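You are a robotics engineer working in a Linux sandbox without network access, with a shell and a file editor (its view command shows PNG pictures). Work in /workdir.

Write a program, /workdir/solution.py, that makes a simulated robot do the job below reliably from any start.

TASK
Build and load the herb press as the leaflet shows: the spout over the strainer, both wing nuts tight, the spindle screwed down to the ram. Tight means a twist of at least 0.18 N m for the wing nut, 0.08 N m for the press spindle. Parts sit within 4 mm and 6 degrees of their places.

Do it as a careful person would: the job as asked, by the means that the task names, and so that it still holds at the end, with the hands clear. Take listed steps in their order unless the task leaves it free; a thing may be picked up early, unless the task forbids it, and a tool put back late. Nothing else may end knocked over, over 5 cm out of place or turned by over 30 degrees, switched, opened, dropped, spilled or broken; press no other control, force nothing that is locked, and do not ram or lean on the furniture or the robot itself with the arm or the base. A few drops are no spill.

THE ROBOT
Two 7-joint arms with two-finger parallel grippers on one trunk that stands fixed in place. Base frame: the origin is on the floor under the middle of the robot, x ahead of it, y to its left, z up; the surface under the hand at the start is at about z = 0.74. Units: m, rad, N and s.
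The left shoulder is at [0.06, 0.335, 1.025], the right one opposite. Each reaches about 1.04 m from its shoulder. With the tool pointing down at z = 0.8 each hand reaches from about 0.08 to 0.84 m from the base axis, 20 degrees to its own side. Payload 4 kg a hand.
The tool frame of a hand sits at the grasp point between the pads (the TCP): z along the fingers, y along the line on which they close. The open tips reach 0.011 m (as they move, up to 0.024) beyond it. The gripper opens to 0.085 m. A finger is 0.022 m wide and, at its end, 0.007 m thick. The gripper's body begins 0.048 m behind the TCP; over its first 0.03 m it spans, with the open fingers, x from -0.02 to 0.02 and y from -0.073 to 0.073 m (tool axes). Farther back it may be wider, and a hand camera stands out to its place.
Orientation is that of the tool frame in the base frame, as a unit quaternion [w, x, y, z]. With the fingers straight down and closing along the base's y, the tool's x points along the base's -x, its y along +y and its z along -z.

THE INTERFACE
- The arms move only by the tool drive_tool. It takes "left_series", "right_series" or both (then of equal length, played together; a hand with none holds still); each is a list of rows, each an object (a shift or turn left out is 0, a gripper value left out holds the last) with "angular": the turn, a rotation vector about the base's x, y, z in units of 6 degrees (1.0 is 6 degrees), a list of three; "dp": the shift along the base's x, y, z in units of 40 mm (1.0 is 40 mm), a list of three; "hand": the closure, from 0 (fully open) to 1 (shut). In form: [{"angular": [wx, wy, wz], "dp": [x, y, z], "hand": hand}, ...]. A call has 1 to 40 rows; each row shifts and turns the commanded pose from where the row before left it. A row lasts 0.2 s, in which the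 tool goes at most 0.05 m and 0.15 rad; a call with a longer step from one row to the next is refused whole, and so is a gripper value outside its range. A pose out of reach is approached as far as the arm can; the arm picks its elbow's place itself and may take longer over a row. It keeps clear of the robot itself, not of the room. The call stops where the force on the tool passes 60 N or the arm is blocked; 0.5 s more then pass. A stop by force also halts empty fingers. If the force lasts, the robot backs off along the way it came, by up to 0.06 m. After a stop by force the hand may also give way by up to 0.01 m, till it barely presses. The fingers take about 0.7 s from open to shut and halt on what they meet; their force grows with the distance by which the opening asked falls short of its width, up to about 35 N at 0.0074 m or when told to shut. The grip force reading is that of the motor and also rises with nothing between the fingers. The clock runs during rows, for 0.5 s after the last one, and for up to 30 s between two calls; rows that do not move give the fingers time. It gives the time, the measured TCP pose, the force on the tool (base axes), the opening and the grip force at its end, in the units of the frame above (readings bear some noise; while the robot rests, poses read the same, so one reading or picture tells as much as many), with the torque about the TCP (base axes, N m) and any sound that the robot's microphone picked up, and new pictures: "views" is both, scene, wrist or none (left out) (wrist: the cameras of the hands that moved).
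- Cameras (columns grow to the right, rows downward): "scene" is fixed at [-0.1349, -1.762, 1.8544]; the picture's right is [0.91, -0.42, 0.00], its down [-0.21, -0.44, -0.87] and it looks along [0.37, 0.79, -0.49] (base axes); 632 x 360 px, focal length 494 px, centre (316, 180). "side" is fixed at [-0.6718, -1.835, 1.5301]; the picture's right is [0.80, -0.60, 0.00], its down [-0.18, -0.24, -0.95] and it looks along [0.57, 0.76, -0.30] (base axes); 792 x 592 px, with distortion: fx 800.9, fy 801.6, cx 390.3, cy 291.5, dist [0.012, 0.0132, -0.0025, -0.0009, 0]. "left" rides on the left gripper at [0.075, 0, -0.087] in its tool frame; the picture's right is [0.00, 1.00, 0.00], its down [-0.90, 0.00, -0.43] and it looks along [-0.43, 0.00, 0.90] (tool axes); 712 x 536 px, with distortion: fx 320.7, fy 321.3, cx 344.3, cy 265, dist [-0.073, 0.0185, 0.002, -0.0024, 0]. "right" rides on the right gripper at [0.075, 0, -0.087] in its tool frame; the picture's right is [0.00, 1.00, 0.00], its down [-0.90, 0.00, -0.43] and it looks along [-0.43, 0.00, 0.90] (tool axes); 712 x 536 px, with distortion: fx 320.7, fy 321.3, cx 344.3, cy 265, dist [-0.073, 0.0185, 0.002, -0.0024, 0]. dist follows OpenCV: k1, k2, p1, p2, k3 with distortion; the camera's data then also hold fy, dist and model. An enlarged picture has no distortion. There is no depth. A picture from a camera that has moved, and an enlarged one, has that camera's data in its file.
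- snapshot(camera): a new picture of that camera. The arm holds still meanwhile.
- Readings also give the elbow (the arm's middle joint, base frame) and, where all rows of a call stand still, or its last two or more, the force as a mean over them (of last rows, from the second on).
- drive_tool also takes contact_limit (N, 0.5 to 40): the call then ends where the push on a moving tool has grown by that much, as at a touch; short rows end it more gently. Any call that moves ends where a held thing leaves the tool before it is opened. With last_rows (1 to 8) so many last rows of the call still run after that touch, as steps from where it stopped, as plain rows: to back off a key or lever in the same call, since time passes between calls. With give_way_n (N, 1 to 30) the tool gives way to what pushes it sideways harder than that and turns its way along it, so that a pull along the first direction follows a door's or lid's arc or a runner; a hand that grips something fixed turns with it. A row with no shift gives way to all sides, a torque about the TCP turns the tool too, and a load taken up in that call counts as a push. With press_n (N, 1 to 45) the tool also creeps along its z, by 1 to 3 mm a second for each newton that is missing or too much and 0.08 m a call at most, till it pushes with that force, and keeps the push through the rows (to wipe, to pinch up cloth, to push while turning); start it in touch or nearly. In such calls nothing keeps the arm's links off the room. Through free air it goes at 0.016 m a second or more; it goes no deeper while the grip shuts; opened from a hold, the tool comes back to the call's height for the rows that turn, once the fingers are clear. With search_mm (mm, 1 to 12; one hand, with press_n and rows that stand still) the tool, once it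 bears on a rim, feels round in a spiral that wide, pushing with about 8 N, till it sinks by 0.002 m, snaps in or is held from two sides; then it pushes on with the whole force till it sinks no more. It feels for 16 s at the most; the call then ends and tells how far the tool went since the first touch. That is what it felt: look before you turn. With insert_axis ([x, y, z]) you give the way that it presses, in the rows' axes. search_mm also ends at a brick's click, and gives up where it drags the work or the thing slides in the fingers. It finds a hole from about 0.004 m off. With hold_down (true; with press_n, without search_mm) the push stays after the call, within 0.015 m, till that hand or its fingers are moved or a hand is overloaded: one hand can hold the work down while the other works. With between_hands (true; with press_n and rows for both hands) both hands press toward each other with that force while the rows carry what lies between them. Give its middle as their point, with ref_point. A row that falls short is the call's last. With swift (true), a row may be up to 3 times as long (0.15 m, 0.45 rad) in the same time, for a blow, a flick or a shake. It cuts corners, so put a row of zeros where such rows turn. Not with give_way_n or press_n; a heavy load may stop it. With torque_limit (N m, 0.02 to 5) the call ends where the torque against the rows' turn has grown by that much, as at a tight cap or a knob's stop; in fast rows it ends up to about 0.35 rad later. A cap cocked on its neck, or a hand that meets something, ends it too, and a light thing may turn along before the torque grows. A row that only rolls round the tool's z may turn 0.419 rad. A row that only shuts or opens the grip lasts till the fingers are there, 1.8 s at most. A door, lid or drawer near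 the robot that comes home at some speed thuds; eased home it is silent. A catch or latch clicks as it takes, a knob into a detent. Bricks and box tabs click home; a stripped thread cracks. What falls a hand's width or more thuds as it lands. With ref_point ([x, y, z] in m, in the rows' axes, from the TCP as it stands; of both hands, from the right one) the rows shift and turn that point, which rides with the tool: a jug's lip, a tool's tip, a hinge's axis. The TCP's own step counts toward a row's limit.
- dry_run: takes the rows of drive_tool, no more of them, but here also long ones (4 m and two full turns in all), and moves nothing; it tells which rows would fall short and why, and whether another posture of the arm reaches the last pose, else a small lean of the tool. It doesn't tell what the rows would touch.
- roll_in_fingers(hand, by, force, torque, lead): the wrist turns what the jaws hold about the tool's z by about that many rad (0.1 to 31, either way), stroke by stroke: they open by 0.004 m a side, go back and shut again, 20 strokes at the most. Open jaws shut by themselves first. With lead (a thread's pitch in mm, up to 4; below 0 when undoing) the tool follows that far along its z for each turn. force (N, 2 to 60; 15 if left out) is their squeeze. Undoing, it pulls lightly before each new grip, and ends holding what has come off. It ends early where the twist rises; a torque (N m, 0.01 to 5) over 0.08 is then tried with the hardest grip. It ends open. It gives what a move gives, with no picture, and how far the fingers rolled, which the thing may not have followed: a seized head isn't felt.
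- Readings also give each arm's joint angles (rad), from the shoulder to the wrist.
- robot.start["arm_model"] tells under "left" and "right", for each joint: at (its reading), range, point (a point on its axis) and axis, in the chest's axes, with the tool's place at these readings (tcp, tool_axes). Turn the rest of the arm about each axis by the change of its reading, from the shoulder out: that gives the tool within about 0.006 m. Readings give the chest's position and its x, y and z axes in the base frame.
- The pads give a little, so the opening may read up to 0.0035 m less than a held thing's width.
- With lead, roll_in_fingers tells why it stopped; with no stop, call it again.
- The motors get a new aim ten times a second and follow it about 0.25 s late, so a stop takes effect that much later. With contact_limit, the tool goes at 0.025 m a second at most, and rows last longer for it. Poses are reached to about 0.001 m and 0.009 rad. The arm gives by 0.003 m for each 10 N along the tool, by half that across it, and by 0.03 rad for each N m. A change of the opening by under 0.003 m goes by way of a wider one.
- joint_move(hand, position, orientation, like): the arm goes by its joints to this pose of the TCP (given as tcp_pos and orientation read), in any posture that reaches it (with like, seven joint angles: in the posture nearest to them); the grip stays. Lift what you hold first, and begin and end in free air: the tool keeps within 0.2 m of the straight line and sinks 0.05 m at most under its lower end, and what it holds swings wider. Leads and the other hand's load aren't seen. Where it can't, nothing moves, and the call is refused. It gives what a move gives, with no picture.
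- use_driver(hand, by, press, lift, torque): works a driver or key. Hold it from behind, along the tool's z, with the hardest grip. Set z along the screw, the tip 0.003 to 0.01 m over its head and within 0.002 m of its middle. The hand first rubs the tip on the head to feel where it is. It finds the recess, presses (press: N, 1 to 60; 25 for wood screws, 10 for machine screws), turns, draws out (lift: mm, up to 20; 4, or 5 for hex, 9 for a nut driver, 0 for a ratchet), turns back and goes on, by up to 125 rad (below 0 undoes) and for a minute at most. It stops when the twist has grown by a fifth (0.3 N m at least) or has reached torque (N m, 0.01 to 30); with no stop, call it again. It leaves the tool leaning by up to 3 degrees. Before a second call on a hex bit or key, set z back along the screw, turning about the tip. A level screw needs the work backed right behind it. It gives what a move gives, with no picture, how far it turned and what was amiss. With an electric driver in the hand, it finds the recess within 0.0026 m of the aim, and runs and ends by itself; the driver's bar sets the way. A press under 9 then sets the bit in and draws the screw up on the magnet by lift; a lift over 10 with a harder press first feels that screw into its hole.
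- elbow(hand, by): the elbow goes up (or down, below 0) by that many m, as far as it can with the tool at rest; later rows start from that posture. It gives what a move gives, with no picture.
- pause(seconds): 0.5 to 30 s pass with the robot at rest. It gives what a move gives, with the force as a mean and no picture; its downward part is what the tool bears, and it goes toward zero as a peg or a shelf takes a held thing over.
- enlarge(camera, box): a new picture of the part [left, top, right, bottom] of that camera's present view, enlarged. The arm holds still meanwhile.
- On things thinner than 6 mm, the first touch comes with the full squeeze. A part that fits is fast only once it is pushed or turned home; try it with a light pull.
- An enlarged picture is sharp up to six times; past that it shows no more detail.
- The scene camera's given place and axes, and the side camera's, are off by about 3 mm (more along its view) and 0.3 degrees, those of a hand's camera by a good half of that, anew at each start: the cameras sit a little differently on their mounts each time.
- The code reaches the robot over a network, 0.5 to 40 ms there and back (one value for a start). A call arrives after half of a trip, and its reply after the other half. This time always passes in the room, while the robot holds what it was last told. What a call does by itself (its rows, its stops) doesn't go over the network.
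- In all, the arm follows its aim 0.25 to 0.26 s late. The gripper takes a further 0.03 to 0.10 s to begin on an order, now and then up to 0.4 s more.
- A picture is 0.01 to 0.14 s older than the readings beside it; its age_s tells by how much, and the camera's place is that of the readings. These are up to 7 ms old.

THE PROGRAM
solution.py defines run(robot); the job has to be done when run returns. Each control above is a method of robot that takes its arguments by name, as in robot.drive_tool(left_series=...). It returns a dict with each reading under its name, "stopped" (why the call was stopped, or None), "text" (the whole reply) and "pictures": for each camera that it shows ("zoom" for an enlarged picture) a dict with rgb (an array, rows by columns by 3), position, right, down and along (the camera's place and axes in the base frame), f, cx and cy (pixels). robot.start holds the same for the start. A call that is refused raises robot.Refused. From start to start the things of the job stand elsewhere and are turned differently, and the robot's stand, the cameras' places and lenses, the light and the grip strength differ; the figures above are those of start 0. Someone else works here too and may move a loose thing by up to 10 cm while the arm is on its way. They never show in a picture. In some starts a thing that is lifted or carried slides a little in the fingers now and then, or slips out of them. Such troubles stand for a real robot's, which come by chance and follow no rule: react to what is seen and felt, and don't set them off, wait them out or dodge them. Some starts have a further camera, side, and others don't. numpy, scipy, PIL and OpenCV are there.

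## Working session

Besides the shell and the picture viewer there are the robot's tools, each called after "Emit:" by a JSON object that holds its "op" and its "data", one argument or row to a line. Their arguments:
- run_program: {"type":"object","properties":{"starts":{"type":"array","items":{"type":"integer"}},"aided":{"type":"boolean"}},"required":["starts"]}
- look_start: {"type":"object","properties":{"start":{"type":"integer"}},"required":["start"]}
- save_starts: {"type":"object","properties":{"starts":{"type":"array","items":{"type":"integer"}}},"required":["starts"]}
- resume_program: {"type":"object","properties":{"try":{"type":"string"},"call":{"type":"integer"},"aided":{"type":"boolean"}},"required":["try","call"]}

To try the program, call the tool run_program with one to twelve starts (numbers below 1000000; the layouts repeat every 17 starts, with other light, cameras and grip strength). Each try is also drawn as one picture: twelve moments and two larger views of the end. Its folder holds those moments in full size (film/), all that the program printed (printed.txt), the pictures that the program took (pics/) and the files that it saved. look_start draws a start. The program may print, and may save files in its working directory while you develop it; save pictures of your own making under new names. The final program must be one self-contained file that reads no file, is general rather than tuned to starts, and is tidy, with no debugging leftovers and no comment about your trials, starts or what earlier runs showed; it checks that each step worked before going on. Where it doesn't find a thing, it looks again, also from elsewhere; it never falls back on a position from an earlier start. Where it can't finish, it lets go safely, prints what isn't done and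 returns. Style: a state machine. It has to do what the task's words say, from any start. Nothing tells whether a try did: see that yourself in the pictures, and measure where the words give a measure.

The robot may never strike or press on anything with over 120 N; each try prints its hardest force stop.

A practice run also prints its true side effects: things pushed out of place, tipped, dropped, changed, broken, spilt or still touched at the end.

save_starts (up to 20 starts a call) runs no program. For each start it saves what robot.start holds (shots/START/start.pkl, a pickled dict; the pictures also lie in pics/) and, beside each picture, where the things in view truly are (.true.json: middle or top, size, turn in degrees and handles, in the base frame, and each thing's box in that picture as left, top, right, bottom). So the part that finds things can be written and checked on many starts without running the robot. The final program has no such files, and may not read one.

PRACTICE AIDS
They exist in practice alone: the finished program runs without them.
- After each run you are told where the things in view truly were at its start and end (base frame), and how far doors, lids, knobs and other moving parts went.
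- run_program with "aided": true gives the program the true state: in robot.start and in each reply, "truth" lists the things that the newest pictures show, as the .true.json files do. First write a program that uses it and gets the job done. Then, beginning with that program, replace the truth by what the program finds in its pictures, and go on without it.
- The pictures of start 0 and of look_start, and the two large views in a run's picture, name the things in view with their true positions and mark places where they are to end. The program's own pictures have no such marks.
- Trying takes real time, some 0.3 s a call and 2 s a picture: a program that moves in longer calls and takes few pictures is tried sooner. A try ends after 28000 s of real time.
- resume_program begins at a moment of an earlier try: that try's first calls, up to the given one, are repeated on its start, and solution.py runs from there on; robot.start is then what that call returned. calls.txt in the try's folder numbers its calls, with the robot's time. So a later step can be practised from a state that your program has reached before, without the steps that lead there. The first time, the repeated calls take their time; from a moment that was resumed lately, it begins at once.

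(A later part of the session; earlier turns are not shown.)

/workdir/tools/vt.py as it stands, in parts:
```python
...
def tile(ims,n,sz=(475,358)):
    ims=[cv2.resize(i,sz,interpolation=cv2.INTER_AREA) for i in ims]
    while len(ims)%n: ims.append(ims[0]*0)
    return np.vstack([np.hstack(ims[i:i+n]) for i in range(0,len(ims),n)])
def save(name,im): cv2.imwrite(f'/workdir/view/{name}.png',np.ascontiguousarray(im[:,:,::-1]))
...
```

View /workdir/view/s0.png

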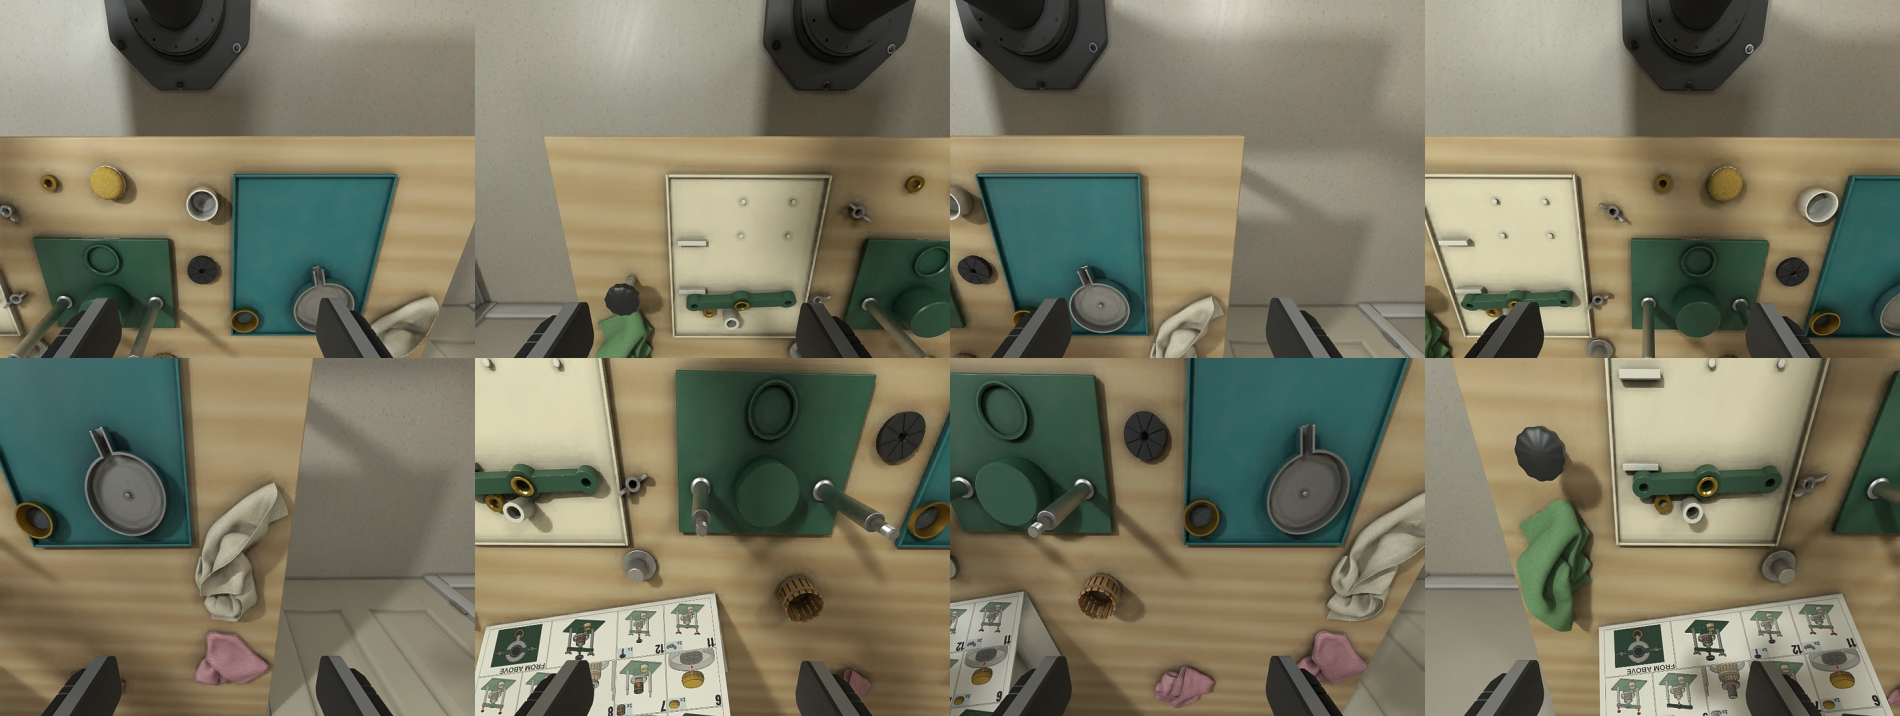

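View /workdir/start0/pics/000_side.png

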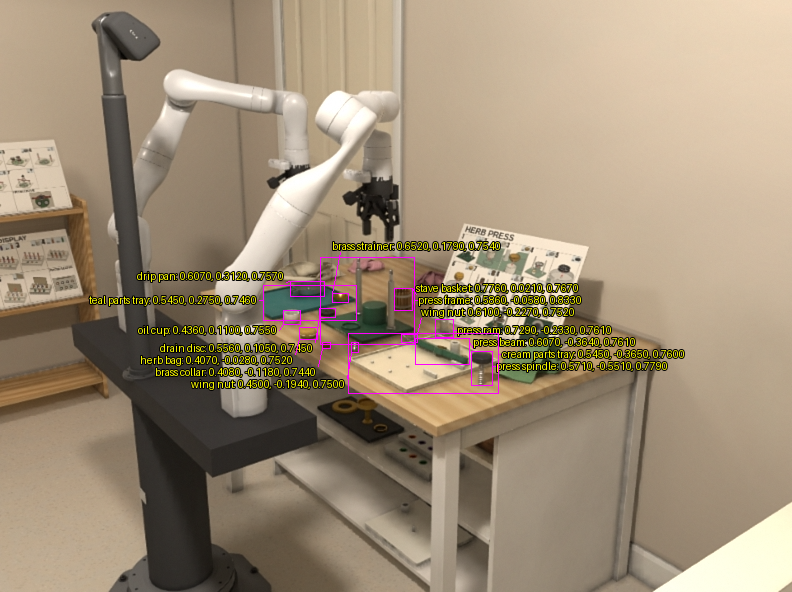

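Emit:
{"op": "run_program", "data": {
  "starts": [1,2,4,6,7,8,9,11,12,13,15,16]
}}

```text
start 1: the program ran to its end; ended at 9 s after 12 calls; force stops 0; side effects: none; picture: runs/012_start1/film.png
truly, at the start (base frame, m): press frame middle [0.424, -0.017, 0.833], turned -12.0 degrees; oil cup middle [0.632, 0.14, 0.755], turned 171.0 degrees; brass strainer middle [0.739, 0.205, 0.749], turned 59.0 degrees; drip pan middle [0.505, 0.348, 0.757], turned 14.0 degrees; drain disc middle [0.4, 0.169, 0.745], turned 114.0 degrees; herb bag middle [0.529, 0.556, 0.752], turned 92.0 degrees; stave basket middle [0.604, -0.238, 0.772], turned 165.0 degrees; press ram middle [0.47, -0.18, 0.766], turned -79.0 degrees; press beam middle [0.495, -0.345, 0.767], turned 0.0 degrees; brass collar middle [0.643, 0.05, 0.744], turned -168.0 degrees; brass collar middle [0.62, -0.105, 0.744], turned -47.0 degrees; wing nut middle [0.603, -0.009, 0.75], turned -39.0 degrees; wing nut middle [0.448, -0.299, 0.755], turned 18.0 degrees; press spindle middle [0.51, -0.452, 0.779], turned -95.0 degrees; cream parts tray middle [0.495, -0.265, 0.76], turned -90.0 degrees; teal parts tray middle [0.495, 0.355, 0.746], turned -90.0 degrees
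truly, at the end (base frame, m): press frame middle [0.424, -0.017, 0.833], turned -12.0 degrees; oil cup middle [0.632, 0.14, 0.755], turned 171.0 degrees; brass strainer middle [0.739, 0.205, 0.749], turned 59.0 degrees; drip pan middle [0.505, 0.348, 0.757], turned 14.0 degrees; drain disc middle [0.4, 0.169, 0.745], turned 114.0 degrees; herb bag middle [0.529, 0.556, 0.752], turned 92.0 degrees; stave basket middle [0.604, -0.238, 0.772], turned 165.0 degrees; press ram middle [0.47, -0.18, 0.766], turned -79.0 degrees; press beam middle [0.495, -0.345, 0.767], turned 0.0 degrees; brass collar middle [0.643, 0.05, 0.744], turned -168.0 degrees; brass collar middle [0.62, -0.105, 0.744], turned -47.0 degrees; wing nut middle [0.603, -0.009, 0.75], turned -39.0 degrees; wing nut middle [0.448, -0.299, 0.755], turned 18.0 degrees; press spindle middle [0.51, -0.452, 0.779], turned -95.0 degrees; green face cloth middle [0.679, -0.475, 0.771]; cream parts tray middle [0.495, -0.265, 0.76], turned -90.0 degrees
None [-0.001  0.     0.   ] [-0.001  0.     0.   ] [-0.323, 0.405, -1.229, 1.485, 0.38, 1.517, 2.243] [-1.311, 0.363, -1.377, 1.574, 0.356, 1.497, 3.061]
None [ 0.001 -0.    -0.001] [ 0.     0.001 -0.   ] [-1.311, 0.562, -1.639, 1.574, 0.56, 1.604, 2.822] [-0.326, 0.415, -1.246, 1.484, 0.393, 1.522, 2.229]
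None [-0.    -0.001  0.   ] [ 0.001 -0.001 -0.   ] [-0.717, 0.782, -1.295, 1.03, 0.815, 1.609, 2.864] [-0.038, 0.735, -1.011, 0.929, 0.73, 1.6, 2.433]
None [-0.001 -0.     0.   ] [-0.001  0.001 -0.002] [-0.075, 0.785, -1.176, 0.93, 0.85, 1.649, 2.372] [-0.7, 0.719, -1.141, 1.045, 0.684, 1.539, 2.927]
real 13.025567770004272

start 2: the program ran to its end; ended at 9 s after 12 calls; force stops 0; side effects: none; picture: runs/012_start2/film.png
truly, at the start (base frame, m): press frame middle [0.566, 0.053, 0.833], turned 143.0 degrees; oil cup middle [0.349, -0.002, 0.755], turned 174.0 degrees; brass strainer middle [0.36, 0.161, 0.749], turned -47.0 degrees; drip pan middle [0.489, 0.303, 0.757], turned -53.0 degrees; drain disc middle [0.414, 0.531, 0.745], turned -105.0 degrees; herb bag middle [0.388, 0.435, 0.757], turned -17.0 degrees; stave basket middle [0.366, -0.085, 0.767], turned 147.0 degrees; press ram middle [0.582, -0.203, 0.766], turned -121.0 degrees; press beam middle [0.459, -0.432, 0.75], turned -176.0 degrees; brass collar middle [0.37, 0.055, 0.744], turned -12.0 degrees; brass collar middle [0.689, -0.123, 0.744], turned -124.0 degrees; wing nut middle [0.423, -0.239, 0.755], turned 159.0 degrees; wing nut middle [0.31, -0.259, 0.75], turned 85.0 degrees; press spindle middle [0.47, -0.324, 0.784], turned 88.0 degrees; teal parts tray middle [0.493, 0.346, 0.746], turned -88.0 degrees; cream parts tray middle [0.495, -0.265, 0.76], turned -90.0 degrees
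truly, at the end (base frame, m): press frame middle [0.566, 0.053, 0.833], turned 143.0 degrees; oil cup middle [0.349, -0.002, 0.755], turned 174.0 degrees; brass strainer middle [0.36, 0.161, 0.749], turned -47.0 degrees; drip pan middle [0.489, 0.303, 0.757], turned -53.0 degrees; drain disc middle [0.414, 0.531, 0.745], turned -105.0 degrees; herb bag middle [0.388, 0.435, 0.757], turned -17.0 degrees; stave basket middle [0.366, -0.085, 0.767], turned 147.0 degrees; press ram middle [0.582, -0.203, 0.766], turned -121.0 degrees; press beam middle [0.459, -0.432, 0.75], turned -176.0 degrees; brass collar middle [0.37, 0.055, 0.744], turned -12.0 degrees; brass collar middle [0.689, -0.123, 0.744], turned -124.0 degrees; wing nut middle [0.423, -0.239, 0.755], turned 159.0 degrees; wing nut middle [0.31, -0.259, 0.75], turned 85.0 degrees; press spindle middle [0.47, -0.324, 0.784], turned 88.0 degrees; green face cloth middle [0.68, -0.475, 0.771]; cream parts tray middle [0.495, -0.265, 0.76], turned -90.0 degrees
None [-0.    -0.    -0.001] [-0.001  0.    -0.001] [-0.339, 0.429, -1.278, 1.487, 0.412, 1.525, 2.21] [-1.309, 0.361, -1.374, 1.578, 0.356, 1.494, 3.063]
None [-0.001  0.001  0.   ] [0.    0.    0.002] [-1.316, 0.545, -1.623, 1.571, 0.543, 1.6, 2.843] [-0.325, 0.415, -1.246, 1.478, 0.393, 1.527, 2.231]
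None [ 0.001 -0.002  0.002] [ 0.    -0.001 -0.002] [-0.716, 0.773, -1.281, 1.031, 0.799, 1.597, 2.869] [-0.04, 0.735, -1.011, 0.934, 0.728, 1.597, 2.429]
None [ 0.002  0.002 -0.001] [ 0.002 -0.002  0.001] [-0.07, 0.785, -1.159, 0.923, 0.845, 1.649, 2.384] [-0.684, 0.717, -1.114, 1.021, 0.67, 1.546, 2.944]
real 15.077342510223389

start 4: the program ran to its end; ended at 10 s after 12 calls; force stops 0; side effects: none; picture: runs/012_start4/film.png
truly, at the start (base frame, m): press frame middle [0.538, 0.025, 0.833], turned 87.0 degrees; oil cup middle [0.416, 0.294, 0.76], turned 175.0 degrees; brass strainer middle [0.37, -0.065, 0.749], turned -2.0 degrees; drip pan middle [0.608, 0.316, 0.758], turned 11.0 degrees; drain disc middle [0.406, 0.385, 0.75], turned -33.0 degrees; herb bag middle [0.389, 0.059, 0.752], turned 117.0 degrees; stave basket middle [0.687, -0.282, 0.767], turned 39.0 degrees; press ram middle [0.679, -0.166, 0.761], turned -117.0 degrees; press beam middle [0.476, -0.225, 0.76], turned 77.0 degrees; brass collar middle [0.492, -0.414, 0.749], turned 59.0 degrees; brass collar middle [0.378, -0.379, 0.749], turned -14.0 degrees; wing nut middle [0.363, -0.123, 0.75], turned 17.0 degrees; wing nut middle [0.525, -0.474, 0.75], turned 14.0 degrees; press spindle middle [0.571, -0.234, 0.784], turned 41.0 degrees; cream parts tray middle [0.495, -0.315, 0.76], turned -90.0 degrees; teal parts tray middle [0.496, 0.3, 0.746], turned -98.0 degrees
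truly, at the end (base frame, m): press frame middle [0.538, 0.025, 0.833], turned 87.0 degrees; oil cup middle [0.416, 0.294, 0.76], turned 175.0 degrees; brass strainer middle [0.37, -0.065, 0.749], turned -2.0 degrees; drip pan middle [0.608, 0.316, 0.758], turned 11.0 degrees; drain disc middle [0.406, 0.385, 0.75], turned -33.0 degrees; herb bag middle [0.389, 0.059, 0.752], turned 117.0 degrees; stave basket middle [0.687, -0.282, 0.767], turned 39.0 degrees; press ram middle [0.679, -0.166, 0.761], turned -117.0 degrees; press beam middle [0.476, -0.225, 0.76], turned 77.0 degrees; brass collar middle [0.492, -0.414, 0.749], turned 59.0 degrees; brass collar middle [0.378, -0.379, 0.749], turned -14.0 degrees; wing nut middle [0.363, -0.123, 0.75], turned 17.0 degrees; wing nut middle [0.525, -0.474, 0.75], turned 14.0 degrees; press spindle middle [0.571, -0.234, 0.784], turned 41.0 degrees; green face cloth middle [0.68, -0.525, 0.771]; cream parts tray middle [0.495, -0.315, 0.76], turned -90.0 degrees
None [ 0. -0. -0.] [-0.001  0.    -0.001] [0.176, 0.211, -0.417, 1.497, 0.086, 1.45, 2.545] [-1.318, 0.562, -1.649, 1.578, 0.56, 1.606, 2.819]
None [-0.001  0.001  0.   ] [-0.001 -0.     0.002] [-1.314, 0.367, -1.381, 1.574, 0.361, 1.499, 3.061] [-0.353, 0.454, -1.33, 1.48, 0.44, 1.548, 2.18]
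None [ 0.001 -0.001 -0.   ] [ 0.001  0.    -0.001] [-0.702, 0.738, -1.183, 1.033, 0.723, 1.56, 2.911] [-0.047, 0.759, -1.077, 0.923, 0.784, 1.625, 2.41]
None [-0.    -0.002 -0.001] [ 0.001 -0.002  0.001] [-0.045, 0.747, -1.054, 0.93, 0.761, 1.611, 2.414] [-0.714, 0.747, -1.215, 1.035, 0.744, 1.567, 2.902]
real 13.333280086517334

start 6: the program ran to its end; ended at 10 s after 12 calls; force stops 0; side effects: none; picture: runs/012_start6/film.png
truly, at the start (base frame, m): press frame middle [0.613, -0.053, 0.833], turned 83.0 degrees; oil cup middle [0.453, 0.002, 0.755], turned -173.0 degrees; brass strainer middle [0.607, 0.12, 0.749], turned -77.0 degrees; drip pan middle [0.563, 0.345, 0.757], turned -106.0 degrees; drain disc middle [0.506, 0.227, 0.75], turned 3.0 degrees; herb bag middle [0.604, 0.228, 0.757], turned -15.0 degrees; stave basket middle [0.647, -0.28, 0.772], turned 104.0 degrees; press ram middle [0.545, -0.261, 0.766], turned -141.0 degrees; press beam middle [0.577, -0.397, 0.767], turned 160.0 degrees; brass collar middle [0.546, -0.359, 0.749], turned 82.0 degrees; brass collar middle [0.667, -0.398, 0.749], turned -49.0 degrees; wing nut middle [0.553, -0.523, 0.75], turned -172.0 degrees; wing nut middle [0.464, -0.28, 0.755], turned -100.0 degrees; press spindle middle [0.403, -0.096, 0.779], turned -68.0 degrees; cream parts tray middle [0.545, -0.315, 0.76], turned -90.0 degrees; teal parts tray middle [0.544, 0.302, 0.746], turned -89.0 degrees
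truly, at the end (base frame, m): press frame middle [0.613, -0.053, 0.833], turned 83.0 degrees; oil cup middle [0.453, 0.002, 0.755], turned -173.0 degrees; brass strainer middle [0.607, 0.12, 0.749], turned -77.0 degrees; drip pan middle [0.563, 0.345, 0.757], turned -106.0 degrees; drain disc middle [0.506, 0.227, 0.75], turned 3.0 degrees; herb bag middle [0.604, 0.228, 0.757], turned -15.0 degrees; stave basket middle [0.647, -0.28, 0.772], turned 104.0 degrees; press ram middle [0.545, -0.261, 0.766], turned -141.0 degrees; press beam middle [0.577, -0.397, 0.767], turned 160.0 degrees; brass collar middle [0.546, -0.359, 0.749], turned 82.0 degrees; brass collar middle [0.667, -0.398, 0.749], turned -49.0 degrees; wing nut middle [0.553, -0.523, 0.75], turned -172.0 degrees; wing nut middle [0.464, -0.28, 0.755], turned -100.0 degrees; press spindle middle [0.403, -0.096, 0.779], turned -68.0 degrees; green face cloth middle [0.73, -0.525, 0.771]; cream parts tray middle [0.545, -0.315, 0.76], turned -90.0 degrees
None [ 0.002  0.    -0.001] [-0.001 -0.002  0.   ] [0.239, 0.208, -0.335, 1.501, 0.068, 1.445, 2.566] [1.817, -0.764, 1.215, 1.627, 0.724, 1.773, 2.595]
None [-0.    -0.     0.001] [-0.002  0.004 -0.001] [-1.307, 0.367, -1.379, 1.571, 0.36, 1.503, 3.056] [2.674, -0.525, 1.611, 1.536, 0.52, 1.583, 2.091]
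None [-0.     0.001 -0.001] [ 0.002 -0.    -0.002] [-0.705, 0.74, -1.187, 1.033, 0.724, 1.564, 2.916] [2.99, -0.798, 1.88, 0.977, 0.897, 1.658, 2.372]
None [-0.001 -0.002  0.001] [0.002 0.    0.   ] [-0.04, 0.749, -1.059, 0.923, 0.766, 1.62, 2.407] [2.342, -0.81, 1.726, 1.079, 0.878, 1.634, 2.843]
real 13.696397542953491

start 7: the program ran to its end; ended at 10 s after 12 calls; force stops 0; side effects: none; picture: runs/012_start7/film.png
truly, at the start (base frame, m): press frame middle [0.627, -0.012, 0.833], turned -94.0 degrees; oil cup middle [0.571, 0.404, 0.76], turned 138.0 degrees; brass strainer middle [0.637, 0.156, 0.749], turned 99.0 degrees; drip pan middle [0.679, 0.328, 0.757], turned 9.0 degrees; drain disc middle [0.458, 0.1, 0.745], turned -177.0 degrees; herb bag middle [0.816, 0.082, 0.752], turned 42.0 degrees; stave basket middle [0.439, -0.042, 0.767], turned -25.0 degrees; press ram middle [0.61, -0.28, 0.766], turned -90.0 degrees; press beam middle [0.586, -0.447, 0.761], turned 92.0 degrees; brass collar middle [0.414, -0.354, 0.744], turned 155.0 degrees; brass collar middle [0.431, -0.399, 0.744], turned 99.0 degrees; wing nut middle [0.77, -0.018, 0.75], turned -2.0 degrees; wing nut middle [0.54, -0.173, 0.75], turned -15.0 degrees; press spindle middle [0.705, -0.25, 0.784], turned -74.0 degrees; cream parts tray middle [0.595, -0.315, 0.76], turned -90.0 degrees; teal parts tray middle [0.579, 0.333, 0.746], turned -87.0 degrees
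truly, at the end (base frame, m): press frame middle [0.627, -0.012, 0.833], turned -94.0 degrees; oil cup middle [0.571, 0.404, 0.76], turned 138.0 degrees; brass strainer middle [0.637, 0.156, 0.749], turned 99.0 degrees; drip pan middle [0.679, 0.328, 0.757], turned 9.0 degrees; drain disc middle [0.458, 0.1, 0.745], turned -177.0 degrees; herb bag middle [0.816, 0.082, 0.752], turned 42.0 degrees; stave basket middle [0.439, -0.042, 0.767], turned -25.0 degrees; press ram middle [0.61, -0.28, 0.766], turned -90.0 degrees; press beam middle [0.586, -0.447, 0.761], turned 92.0 degrees; brass collar middle [0.414, -0.354, 0.744], turned 155.0 degrees; brass collar middle [0.431, -0.399, 0.744], turned 99.0 degrees; wing nut middle [0.77, -0.018, 0.75], turned -2.0 degrees; wing nut middle [0.54, -0.173, 0.75], turned -15.0 degrees; press spindle middle [0.705, -0.25, 0.784], turned -74.0 degrees; green face cloth middle [0.779, -0.525, 0.771]; cream parts tray middle [0.595, -0.315, 0.76], turned -90.0 degrees
None [ 0. -0.  0.] [0.001 0.001 0.   ] [0.117, 0.22, -0.497, 1.496, 0.105, 1.452, 2.525] [-1.309, 0.382, -1.403, 1.573, 0.377, 1.506, 3.035]
None [0.001 0.002 0.001] [ 0.003 -0.001 -0.   ] [-1.304, 0.368, -1.372, 1.567, 0.36, 1.501, 3.061] [-0.328, 0.431, -1.26, 1.475, 0.408, 1.534, 2.222]
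None [ 0.001 -0.001 -0.004] [-0.001 -0.    -0.   ] [-0.698, 0.74, -1.178, 1.04, 0.724, 1.555, 2.902] [-0.042, 0.737, -1.031, 0.935, 0.744, 1.606, 2.421]
None [-0.002  0.001  0.003] [-0.003  0.    -0.001] [-0.051, 0.745, -1.063, 0.925, 0.761, 1.621, 2.416] [-0.705, 0.716, -1.147, 1.052, 0.688, 1.539, 2.925]
real 15.140291213989258

start 8: the program ran to its end; ended at 9 s after 12 calls; force stops 0; side effects: none; picture: runs/012_start8/film.png
truly, at the start (base frame, m): press frame middle [0.617, 0.023, 0.833], turned -93.0 degrees; oil cup middle [0.547, 0.292, 0.76], turned 89.0 degrees; brass strainer middle [0.668, 0.19, 0.749], turned -39.0 degrees; drip pan middle [0.524, 0.421, 0.757], turned -14.0 degrees; drain disc middle [0.296, 0.141, 0.745], turned 13.0 degrees; herb bag middle [0.401, 0.159, 0.752], turned -178.0 degrees; stave basket middle [0.452, 0.026, 0.767], turned -73.0 degrees; press ram middle [0.436, -0.251, 0.766], turned 161.0 degrees; press beam middle [0.7, -0.261, 0.75], turned -84.0 degrees; brass collar middle [0.505, -0.248, 0.749], turned 31.0 degrees; brass collar middle [0.49, -0.085, 0.744], turned -152.0 degrees; wing nut middle [0.336, 0.036, 0.75], turned -64.0 degrees; wing nut middle [0.526, -0.414, 0.75], turned 7.0 degrees; press spindle middle [0.61, -0.201, 0.784], turned 89.0 degrees; cream parts tray middle [0.518, -0.26, 0.76], turned -89.0 degrees; green face cloth middle [0.68, -0.475, 0.771]
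truly, at the end (base frame, m): press frame middle [0.617, 0.023, 0.833], turned -93.0 degrees; oil cup middle [0.547, 0.292, 0.76], turned 89.0 degrees; brass strainer middle [0.668, 0.19, 0.749], turned -39.0 degrees; drip pan middle [0.524, 0.421, 0.757], turned -14.0 degrees; drain disc middle [0.296, 0.141, 0.745], turned 13.0 degrees; herb bag middle [0.401, 0.159, 0.752], turned -178.0 degrees; stave basket middle [0.452, 0.026, 0.767], turned -73.0 degrees; press ram middle [0.436, -0.251, 0.766], turned 161.0 degrees; press beam middle [0.7, -0.261, 0.75], turned -84.0 degrees; brass collar middle [0.505, -0.248, 0.749], turned 31.0 degrees; brass collar middle [0.49, -0.085, 0.744], turned -152.0 degrees; wing nut middle [0.336, 0.036, 0.75], turned -64.0 degrees; wing nut middle [0.526, -0.414, 0.75], turned 7.0 degrees; press spindle middle [0.61, -0.201, 0.784], turned 89.0 degrees; green face cloth middle [0.68, -0.475, 0.771]; cream parts tray middle [0.518, -0.26, 0.76], turned -89.0 degrees
None [-0. -0.  0.] [ 0.001 -0.001 -0.   ] [0.01, 0.239, -0.642, 1.492, 0.143, 1.457, 2.485] [-1.311, 0.571, -1.653, 1.571, 0.569, 1.613, 2.813]
None [-0.001  0.001  0.001] [-0.001  0.    -0.   ] [-1.309, 0.367, -1.379, 1.573, 0.36, 1.501, 3.06] [-0.353, 0.457, -1.333, 1.485, 0.445, 1.543, 2.175]
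None [ 0.001 -0.    -0.002] [0.002 0.001 0.   ] [-0.702, 0.738, -1.178, 1.035, 0.721, 1.559, 2.909] [-0.044, 0.763, -1.079, 0.911, 0.785, 1.63, 2.414]
None [-0.    -0.001  0.001] [-0.002 -0.001  0.002] [-0.044, 0.745, -1.051, 0.925, 0.757, 1.614, 2.416] [-0.714, 0.745, -1.213, 1.031, 0.737, 1.576, 2.904]
real 14.380302906036377

start 9: the program ran to its end; ended at 10 s after 12 calls; force stops 0; side effects: none; picture: runs/012_start9/film.png
truly, at the start (base frame, m): press frame middle [0.625, -0.005, 0.833], turned -90.0 degrees; oil cup middle [0.477, 0.029, 0.755], turned 172.0 degrees; brass strainer middle [0.529, 0.474, 0.749], turned -115.0 degrees; drip pan middle [0.709, 0.337, 0.758], turned 43.0 degrees; drain disc middle [0.538, 0.347, 0.75], turned 21.0 degrees; herb bag middle [0.637, 0.154, 0.752], turned -167.0 degrees; stave basket middle [0.664, -0.296, 0.772], turned 1.0 degrees; press ram middle [0.486, -0.166, 0.761], turned -54.0 degrees; press beam middle [0.539, -0.392, 0.767], turned 176.0 degrees; brass collar middle [0.803, -0.145, 0.744], turned -113.0 degrees; brass collar middle [0.47, -0.324, 0.749], turned 104.0 degrees; wing nut middle [0.701, -0.179, 0.752], turned 133.0 degrees; wing nut middle [0.415, -0.099, 0.75], turned -89.0 degrees; press spindle middle [0.762, -0.352, 0.779], turned -46.0 degrees; cream parts tray middle [0.595, -0.315, 0.76], turned -90.0 degrees; teal parts tray middle [0.595, 0.305, 0.746], turned -90.0 degrees
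truly, at the end (base frame, m): press frame middle [0.625, -0.005, 0.833], turned -90.0 degrees; oil cup middle [0.477, 0.029, 0.755], turned 172.0 degrees; brass strainer middle [0.529, 0.474, 0.749], turned -115.0 degrees; drip pan middle [0.709, 0.337, 0.758], turned 43.0 degrees; drain disc middle [0.538, 0.347, 0.75], turned 21.0 degrees; herb bag middle [0.637, 0.154, 0.752], turned -167.0 degrees; stave basket middle [0.664, -0.296, 0.772], turned 1.0 degrees; press ram middle [0.486, -0.166, 0.761], turned -54.0 degrees; press beam middle [0.539, -0.392, 0.767], turned 176.0 degrees; brass collar middle [0.803, -0.145, 0.744], turned -113.0 degrees; brass collar middle [0.47, -0.324, 0.749], turned 104.0 degrees; wing nut middle [0.701, -0.179, 0.752], turned 133.0 degrees; wing nut middle [0.415, -0.099, 0.75], turned -89.0 degrees; press spindle middle [0.762, -0.352, 0.779], turned -46.0 degrees; green face cloth middle [0.78, -0.525, 0.771]; cream parts tray middle [0.595, -0.315, 0.76], turned -90.0 degrees
None [ 0.    -0.001  0.   ] [ 0.001 -0.005 -0.001] [-0.007, 0.248, -0.672, 1.489, 0.154, 1.459, 2.473] [-1.328, 0.482, -1.536, 1.571, 0.482, 1.553, 2.93]
None [-0.002  0.003  0.002] [ 0.001  0.006 -0.001] [-1.323, 0.375, -1.4, 1.571, 0.37, 1.508, 3.053] [-0.309, 0.436, -1.26, 1.475, 0.412, 1.531, 2.201]
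None [ 0.    -0.002 -0.003] [-0.001  0.     0.005] [-0.703, 0.74, -1.187, 1.044, 0.728, 1.557, 2.901] [-0.033, 0.74, -1.031, 0.906, 0.744, 1.627, 2.429]
None [-0.    -0.002  0.002] [-0.001 -0.002 -0.004] [-0.044, 0.749, -1.061, 0.92, 0.766, 1.621, 2.416] [-0.71, 0.728, -1.161, 1.051, 0.703, 1.541, 2.922]
real 14.498579263687134

start 11: the program ran to its end; ended at 10 s after 12 calls; force stops 0; side effects: none; picture: runs/012_start11/film.png
truly, at the start (base frame, m): press frame middle [0.567, -0.024, 0.833], turned -96.0 degrees; oil cup middle [0.396, 0.086, 0.755], turned 165.0 degrees; brass strainer middle [0.38, 0.165, 0.749], turned 131.0 degrees; drip pan middle [0.546, 0.386, 0.757], turned 19.0 degrees; drain disc middle [0.709, 0.158, 0.745], turned -60.0 degrees; herb bag middle [0.665, 0.371, 0.757], turned 3.0 degrees; stave basket middle [0.722, -0.177, 0.767], turned -7.0 degrees; press ram middle [0.507, -0.314, 0.766], turned 78.0 degrees; press beam middle [0.446, -0.407, 0.765], turned -18.0 degrees; brass collar middle [0.484, -0.174, 0.744], turned -60.0 degrees; brass collar middle [0.414, -0.147, 0.744], turned -39.0 degrees; wing nut middle [0.402, -0.05, 0.75], turned -32.0 degrees; wing nut middle [0.733, -0.338, 0.75], turned 120.0 degrees; press spindle middle [0.612, -0.324, 0.784], turned 77.0 degrees; cream parts tray middle [0.534, -0.324, 0.76], turned -90.0 degrees; teal parts tray middle [0.562, 0.329, 0.746], turned -90.0 degrees
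truly, at the end (base frame, m): press frame middle [0.567, -0.024, 0.833], turned -96.0 degrees; oil cup middle [0.396, 0.086, 0.755], turned 165.0 degrees; brass strainer middle [0.38, 0.165, 0.749], turned 131.0 degrees; drip pan middle [0.546, 0.386, 0.757], turned 19.0 degrees; drain disc middle [0.709, 0.158, 0.745], turned -60.0 degrees; herb bag middle [0.665, 0.371, 0.757], turned 3.0 degrees; stave basket middle [0.722, -0.177, 0.767], turned -7.0 degrees; press ram middle [0.507, -0.314, 0.766], turned 78.0 degrees; press beam middle [0.446, -0.407, 0.765], turned -18.0 degrees; brass collar middle [0.484, -0.174, 0.744], turned -60.0 degrees; brass collar middle [0.414, -0.147, 0.744], turned -39.0 degrees; wing nut middle [0.402, -0.05, 0.75], turned -32.0 degrees; wing nut middle [0.733, -0.338, 0.75], turned 120.0 degrees; press spindle middle [0.612, -0.324, 0.784], turned 77.0 degrees; green face cloth middle [0.73, -0.525, 0.771]; cream parts tray middle [0.534, -0.324, 0.76], turned -90.0 degrees
None [-0.001  0.    -0.001] [ 0.002 -0.002 -0.001] [0.19, 0.208, -0.4, 1.503, 0.082, 1.447, 2.55] [-1.314, 0.546, -1.618, 1.571, 0.545, 1.593, 2.847]
None [-0.    -0.001 -0.001] [0.    0.002 0.   ] [-1.304, 0.361, -1.37, 1.576, 0.354, 1.496, 3.06] [-0.34, 0.45, -1.311, 1.48, 0.435, 1.539, 2.185]
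None [0.002 0.001 0.002] [-0.002  0.     0.002] [-0.691, 0.738, -1.173, 1.014, 0.721, 1.573, 2.923] [-0.045, 0.749, -1.068, 0.923, 0.771, 1.627, 2.414]
None [-0.002 -0.002 -0.002] [ 0.    -0.003 -0.002] [-0.049, 0.742, -1.051, 0.942, 0.757, 1.602, 2.402] [-0.714, 0.747, -1.203, 1.038, 0.737, 1.564, 2.908]
real 15.611170053482056

start 12: the program ran to its end; ended at 11 s after 12 calls; force stops 0; side effects: none; picture: runs/012_start12/film.png
truly, at the start (base frame, m): press frame middle [0.507, -0.085, 0.833], turned -82.0 degrees; oil cup middle [0.277, -0.01, 0.755], turned 82.0 degrees; brass strainer middle [0.346, 0.225, 0.754], turned -34.0 degrees; drip pan middle [0.556, 0.222, 0.757], turned -165.0 degrees; drain disc middle [0.433, 0.288, 0.75], turned 28.0 degrees; herb bag middle [0.35, 0.067, 0.752], turned -98.0 degrees; stave basket middle [0.347, -0.19, 0.767], turned -177.0 degrees; press ram middle [0.353, -0.041, 0.761], turned 114.0 degrees; press beam middle [0.441, -0.455, 0.764], turned 119.0 degrees; brass collar middle [0.331, -0.122, 0.744], turned -113.0 degrees; brass collar middle [0.554, -0.276, 0.749], turned 149.0 degrees; wing nut middle [0.462, -0.32, 0.755], turned 105.0 degrees; wing nut middle [0.27, -0.407, 0.75], turned 130.0 degrees; press spindle middle [0.636, -0.443, 0.779], turned -14.0 degrees; cream parts tray middle [0.462, -0.381, 0.76], turned -87.0 degrees; teal parts tray middle [0.458, 0.264, 0.746], turned -90.0 degrees
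truly, at the end (base frame, m): press frame middle [0.507, -0.085, 0.833], turned -82.0 degrees; oil cup middle [0.277, -0.01, 0.755], turned 82.0 degrees; brass strainer middle [0.346, 0.225, 0.754], turned -34.0 degrees; drip pan middle [0.556, 0.222, 0.757], turned -165.0 degrees; drain disc middle [0.433, 0.288, 0.75], turned 28.0 degrees; herb bag middle [0.35, 0.067, 0.752], turned -98.0 degrees; stave basket middle [0.347, -0.19, 0.767], turned -177.0 degrees; press ram middle [0.353, -0.041, 0.761], turned 114.0 degrees; press beam middle [0.441, -0.455, 0.764], turned 119.0 degrees; brass collar middle [0.331, -0.122, 0.744], turned -113.0 degrees; brass collar middle [0.554, -0.276, 0.749], turned 149.0 degrees; wing nut middle [0.462, -0.32, 0.755], turned 105.0 degrees; press spindle middle [0.636, -0.443, 0.779], turned -14.0 degrees; press leaflet middle [0.801, -0.311, 0.873], turned -86.0 degrees; green face cloth middle [0.63, -0.575, 0.771]; cream parts tray middle [0.462, -0.381, 0.76], turned -87.0 degrees
None [0.001 0.001 0.   ] [ 0.     0.001 -0.   ] [0.443, 0.188, -0.073, 1.508, 0.014, 1.445, 2.623] [1.82, -0.757, 1.222, 1.628, 0.719, 1.765, 2.595]
None [-0.     0.    -0.001] [ 0.001 -0.     0.   ] [-1.306, 0.365, -1.372, 1.576, 0.358, 1.496, 3.06] [2.66, -0.52, 1.611, 1.536, 0.52, 1.581, 2.105]
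None [-0.     0.001  0.   ] [-0.002 -0.001  0.001] [-0.705, 0.737, -1.185, 1.033, 0.724, 1.564, 2.913] [2.983, -0.791, 1.873, 0.99, 0.89, 1.656, 2.365]
None [-0.    -0.001  0.001] [ 0.    -0.001 -0.002] [-0.045, 0.749, -1.058, 0.923, 0.764, 1.618, 2.416] [2.332, -0.813, 1.716, 1.093, 0.881, 1.628, 2.836]
real 15.367725610733032

start 13: the program ran to its end; ended at 10 s after 12 calls; force stops 0; side effects: none; picture: runs/012_start13/film.png
truly, at the start (base frame, m): press frame middle [0.537, 0.123, 0.833], turned 92.0 degrees; oil cup middle [0.693, 0.239, 0.755], turned 133.0 degrees; brass strainer middle [0.55, 0.309, 0.754], turned -122.0 degrees; drip pan middle [0.679, 0.443, 0.757], turned -167.0 degrees; drain disc middle [0.529, 0.587, 0.745], turned 47.0 degrees; herb bag middle [0.841, 0.277, 0.752], turned -2.0 degrees; stave basket middle [0.803, 0.016, 0.767], turned -152.0 degrees; press ram middle [0.714, 0.068, 0.761], turned 179.0 degrees; press beam middle [0.578, -0.062, 0.75], turned -4.0 degrees; brass collar middle [0.661, 0.126, 0.744], turned -62.0 degrees; brass collar middle [0.439, -0.054, 0.744], turned -8.0 degrees; wing nut middle [0.523, -0.362, 0.75], turned 4.0 degrees; wing nut middle [0.429, -0.212, 0.75], turned 65.0 degrees; press spindle middle [0.461, -0.296, 0.784], turned -5.0 degrees; teal parts tray middle [0.595, 0.405, 0.746], turned -90.0 degrees; cream parts tray middle [0.595, -0.215, 0.76], turned -90.0 degrees
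truly, at the end (base frame, m): press frame middle [0.537, 0.123, 0.833], turned 92.0 degrees; oil cup middle [0.693, 0.239, 0.755], turned 133.0 degrees; brass strainer middle [0.55, 0.309, 0.754], turned -122.0 degrees; drip pan middle [0.679, 0.443, 0.757], turned -167.0 degrees; drain disc middle [0.529, 0.587, 0.745], turned 47.0 degrees; herb bag middle [0.841, 0.277, 0.752], turned -2.0 degrees; stave basket middle [0.803, 0.016, 0.767], turned -152.0 degrees; press ram middle [0.714, 0.068, 0.761], turned 179.0 degrees; press beam middle [0.578, -0.062, 0.75], turned -4.0 degrees; brass collar middle [0.661, 0.126, 0.744], turned -62.0 degrees; brass collar middle [0.439, -0.054, 0.744], turned -8.0 degrees; wing nut middle [0.523, -0.362, 0.75], turned 4.0 degrees; wing nut middle [0.429, -0.212, 0.75], turned 65.0 degrees; press spindle middle [0.461, -0.296, 0.784], turned -5.0 degrees; green face cloth middle [0.78, -0.425, 0.771]; cream parts tray middle [0.595, -0.215, 0.76], turned -90.0 degrees
None [ 0.    -0.001  0.001] [-0.001 -0.003  0.001] [-0.368, 0.529, -1.447, 1.478, 0.524, 1.588, 2.091] [-1.318, 0.37, -1.386, 1.573, 0.365, 1.503, 3.061]
None [-0.002  0.001 -0.002] [0.002 0.004 0.   ] [-1.271, 0.714, -1.817, 1.583, 0.698, 1.721, 2.646] [-0.307, 0.422, -1.239, 1.471, 0.398, 1.527, 2.222]
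None [0.001 0.002 0.001] [-0.002 -0.002 -0.002] [-0.733, 0.871, -1.494, 1.023, 0.983, 1.698, 2.794] [-0.051, 0.731, -1.018, 0.944, 0.724, 1.592, 2.429]
None [ 0.001 -0.001  0.002] [-0.001 -0.001 -0.   ] [-0.084, 0.848, -1.335, 0.911, 0.99, 1.724, 2.328] [-0.705, 0.719, -1.148, 1.045, 0.689, 1.539, 2.927]
real 15.344263792037964

start 15: the program ran to its end; ended at 10 s after 12 calls; force stops 0; side effects: none; picture: runs/012_start15/film.png
truly, at the start (base frame, m): press frame middle [0.575, -0.105, 0.833], turned -90.0 degrees; oil cup middle [0.41, 0.016, 0.755], turned 27.0 degrees; brass strainer middle [0.436, 0.267, 0.754], turned 11.0 degrees; drip pan middle [0.563, 0.238, 0.757], turned -172.0 degrees; drain disc middle [0.718, 0.043, 0.745], turned 93.0 degrees; herb bag middle [0.452, 0.378, 0.752], turned 100.0 degrees; stave basket middle [0.75, -0.104, 0.767], turned 61.0 degrees; press ram middle [0.538, -0.26, 0.761], turned 169.0 degrees; press beam middle [0.524, -0.503, 0.767], turned 8.0 degrees; brass collar middle [0.77, -0.216, 0.744], turned -130.0 degrees; brass collar middle [0.601, -0.437, 0.749], turned -48.0 degrees; wing nut middle [0.364, -0.373, 0.75], turned 60.0 degrees; wing nut middle [0.426, -0.255, 0.75], turned 1.0 degrees; press spindle middle [0.638, -0.347, 0.784], turned -111.0 degrees; teal parts tray middle [0.521, 0.228, 0.746], turned -93.0 degrees; cream parts tray middle [0.545, -0.415, 0.76], turned -90.0 degrees
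truly, at the end (base frame, m): press frame middle [0.575, -0.105, 0.833], turned -90.0 degrees; oil cup middle [0.41, 0.016, 0.755], turned 27.0 degrees; brass strainer middle [0.436, 0.267, 0.754], turned 11.0 degrees; drip pan middle [0.563, 0.238, 0.757], turned -172.0 degrees; drain disc middle [0.718, 0.043, 0.745], turned 93.0 degrees; herb bag middle [0.452, 0.378, 0.752], turned 100.0 degrees; stave basket middle [0.75, -0.104, 0.767], turned 61.0 degrees; press ram middle [0.538, -0.26, 0.761], turned 169.0 degrees; press beam middle [0.524, -0.503, 0.767], turned 8.0 degrees; brass collar middle [0.77, -0.216, 0.744], turned -130.0 degrees; brass collar middle [0.601, -0.437, 0.749], turned -48.0 degrees; wing nut middle [0.364, -0.373, 0.75], turned 60.0 degrees; wing nut middle [0.426, -0.255, 0.75], turned 1.0 degrees; press spindle middle [0.638, -0.347, 0.784], turned -111.0 degrees; cream parts tray middle [0.545, -0.415, 0.76], turned -90.0 degrees; teal parts tray middle [0.521, 0.228, 0.746], turned -93.0 degrees
None [ 0.001  0.    -0.001] [-0.     0.    -0.001] [-0.089, 0.267, -0.785, 1.491, 0.188, 1.463, 2.44] [-1.293, 0.641, -1.733, 1.576, 0.634, 1.663, 2.73]
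None [ 0.002 -0.001  0.002] [ 0.001  0.001 -0.   ] [-1.295, 0.367, -1.37, 1.566, 0.358, 1.504, 3.056] [-0.358, 0.497, -1.386, 1.475, 0.483, 1.569, 2.135]
None [-0.002 -0.    -0.001] [-0.    -0.002 -0.001] [-0.71, 0.731, -1.18, 1.047, 0.716, 1.552, 2.911] [-0.07, 0.771, -1.133, 0.934, 0.819, 1.634, 2.391]
None [0.    0.001 0.001] [0.    0.001 0.   ] [-0.049, 0.75, -1.063, 0.925, 0.768, 1.62, 2.417] [-0.719, 0.766, -1.264, 1.037, 0.785, 1.587, 2.878]
real 15.040000915527344

start 16: the program ran to its end; ended at 11 s after 12 calls; force stops 0; side effects: none; picture: runs/012_start16/film.png
truly, at the start (base frame, m): press frame middle [0.578, 0.055, 0.833], turned -2.0 degrees; oil cup middle [0.314, 0.132, 0.755], turned 108.0 degrees; brass strainer middle [0.418, 0.51, 0.749], turned -18.0 degrees; drip pan middle [0.497, 0.28, 0.757], turned 0.0 degrees; drain disc middle [0.404, 0.13, 0.745], turned 139.0 degrees; herb bag middle [0.697, 0.236, 0.752], turned 82.0 degrees; stave basket middle [0.348, -0.106, 0.767], turned 93.0 degrees; press ram middle [0.578, -0.178, 0.766], turned 168.0 degrees; press beam middle [0.43, -0.378, 0.765], turned 27.0 degrees; brass collar middle [0.452, -0.259, 0.749], turned -85.0 degrees; brass collar middle [0.71, -0.188, 0.744], turned 165.0 degrees; wing nut middle [0.537, -0.086, 0.75], turned -116.0 degrees; wing nut middle [0.368, -0.014, 0.75], turned -119.0 degrees; press spindle middle [0.451, -0.134, 0.779], turned -17.0 degrees; cream parts tray middle [0.495, -0.265, 0.76], turned -90.0 degrees; teal parts tray middle [0.495, 0.355, 0.746], turned -90.0 degrees
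truly, at the end (base frame, m): press frame middle [0.578, 0.055, 0.833], turned -2.0 degrees; oil cup middle [0.314, 0.132, 0.755], turned 108.0 degrees; brass strainer middle [0.418, 0.51, 0.749], turned -18.0 degrees; drip pan middle [0.497, 0.28, 0.757], turned 0.0 degrees; drain disc middle [0.404, 0.13, 0.745], turned 139.0 degrees; herb bag middle [0.697, 0.236, 0.752], turned 82.0 degrees; stave basket middle [0.348, -0.106, 0.767], turned 93.0 degrees; press ram middle [0.578, -0.178, 0.766], turned 168.0 degrees; press beam middle [0.43, -0.378, 0.765], turned 27.0 degrees; brass collar middle [0.452, -0.259, 0.749], turned -85.0 degrees; brass collar middle [0.71, -0.188, 0.744], turned 165.0 degrees; wing nut middle [0.537, -0.086, 0.75], turned -116.0 degrees; wing nut middle [0.368, -0.014, 0.75], turned -119.0 degrees; press spindle middle [0.451, -0.134, 0.779], turned -17.0 degrees; green face cloth middle [0.679, -0.475, 0.771]; cream parts tray middle [0.495, -0.265, 0.76], turned -90.0 degrees
None [ 0.    -0.001  0.   ] [ 0.001 -0.001  0.001] [0.155, 0.216, -0.449, 1.494, 0.094, 1.452, 2.534] [-1.302, 0.367, -1.37, 1.569, 0.361, 1.501, 3.061]
None [-0.001 -0.002 -0.001] [0.001 0.001 0.001] [-1.302, 0.358, -1.368, 1.578, 0.353, 1.494, 3.061] [-0.323, 0.419, -1.244, 1.477, 0.396, 1.527, 2.229]
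None [ 0.001  0.003 -0.002] [-0.002 -0.001 -0.002] [-0.703, 0.737, -1.173, 1.033, 0.721, 1.557, 2.913] [-0.047, 0.731, -1.021, 0.946, 0.73, 1.59, 2.424]
None [-0.003 -0.     0.   ] [-0.001 -0.     0.002] [-0.052, 0.74, -1.058, 0.941, 0.756, 1.607, 2.414] [-0.695, 0.719, -1.14, 1.028, 0.684, 1.553, 2.934]
real 16.08684492111206
```

```bash
cd /workdir && mkdir -p data && for d in runs/011_start* runs/012_start*; do s=${d##*start}; cp $d/views.pkl data/survey$s.pkl; done; ls data; python3 - <<'E'
import pickle,sys
sys.path.insert(0,'tools')
from vt import *
ims=[]
for s in (1,3,5,8,10,12,13,15):
    V=pickle.load(open(f'data/survey{s}.pkl','rb'))
    ims+= [V[3][1]['rgb'],V[7][1]['rgb']]
save('a',tile(ims,4,(475,358)))
E
```

```text
survey0.pkl
survey1.pkl
survey10.pkl
survey11.pkl
survey12.pkl
survey13.pkl
survey15.pkl
survey16.pkl
survey2.pkl
survey3.pkl
survey4.pkl
survey5.pkl
survey6.pkl
survey7.pkl
survey8.pkl
survey9.pkl
```

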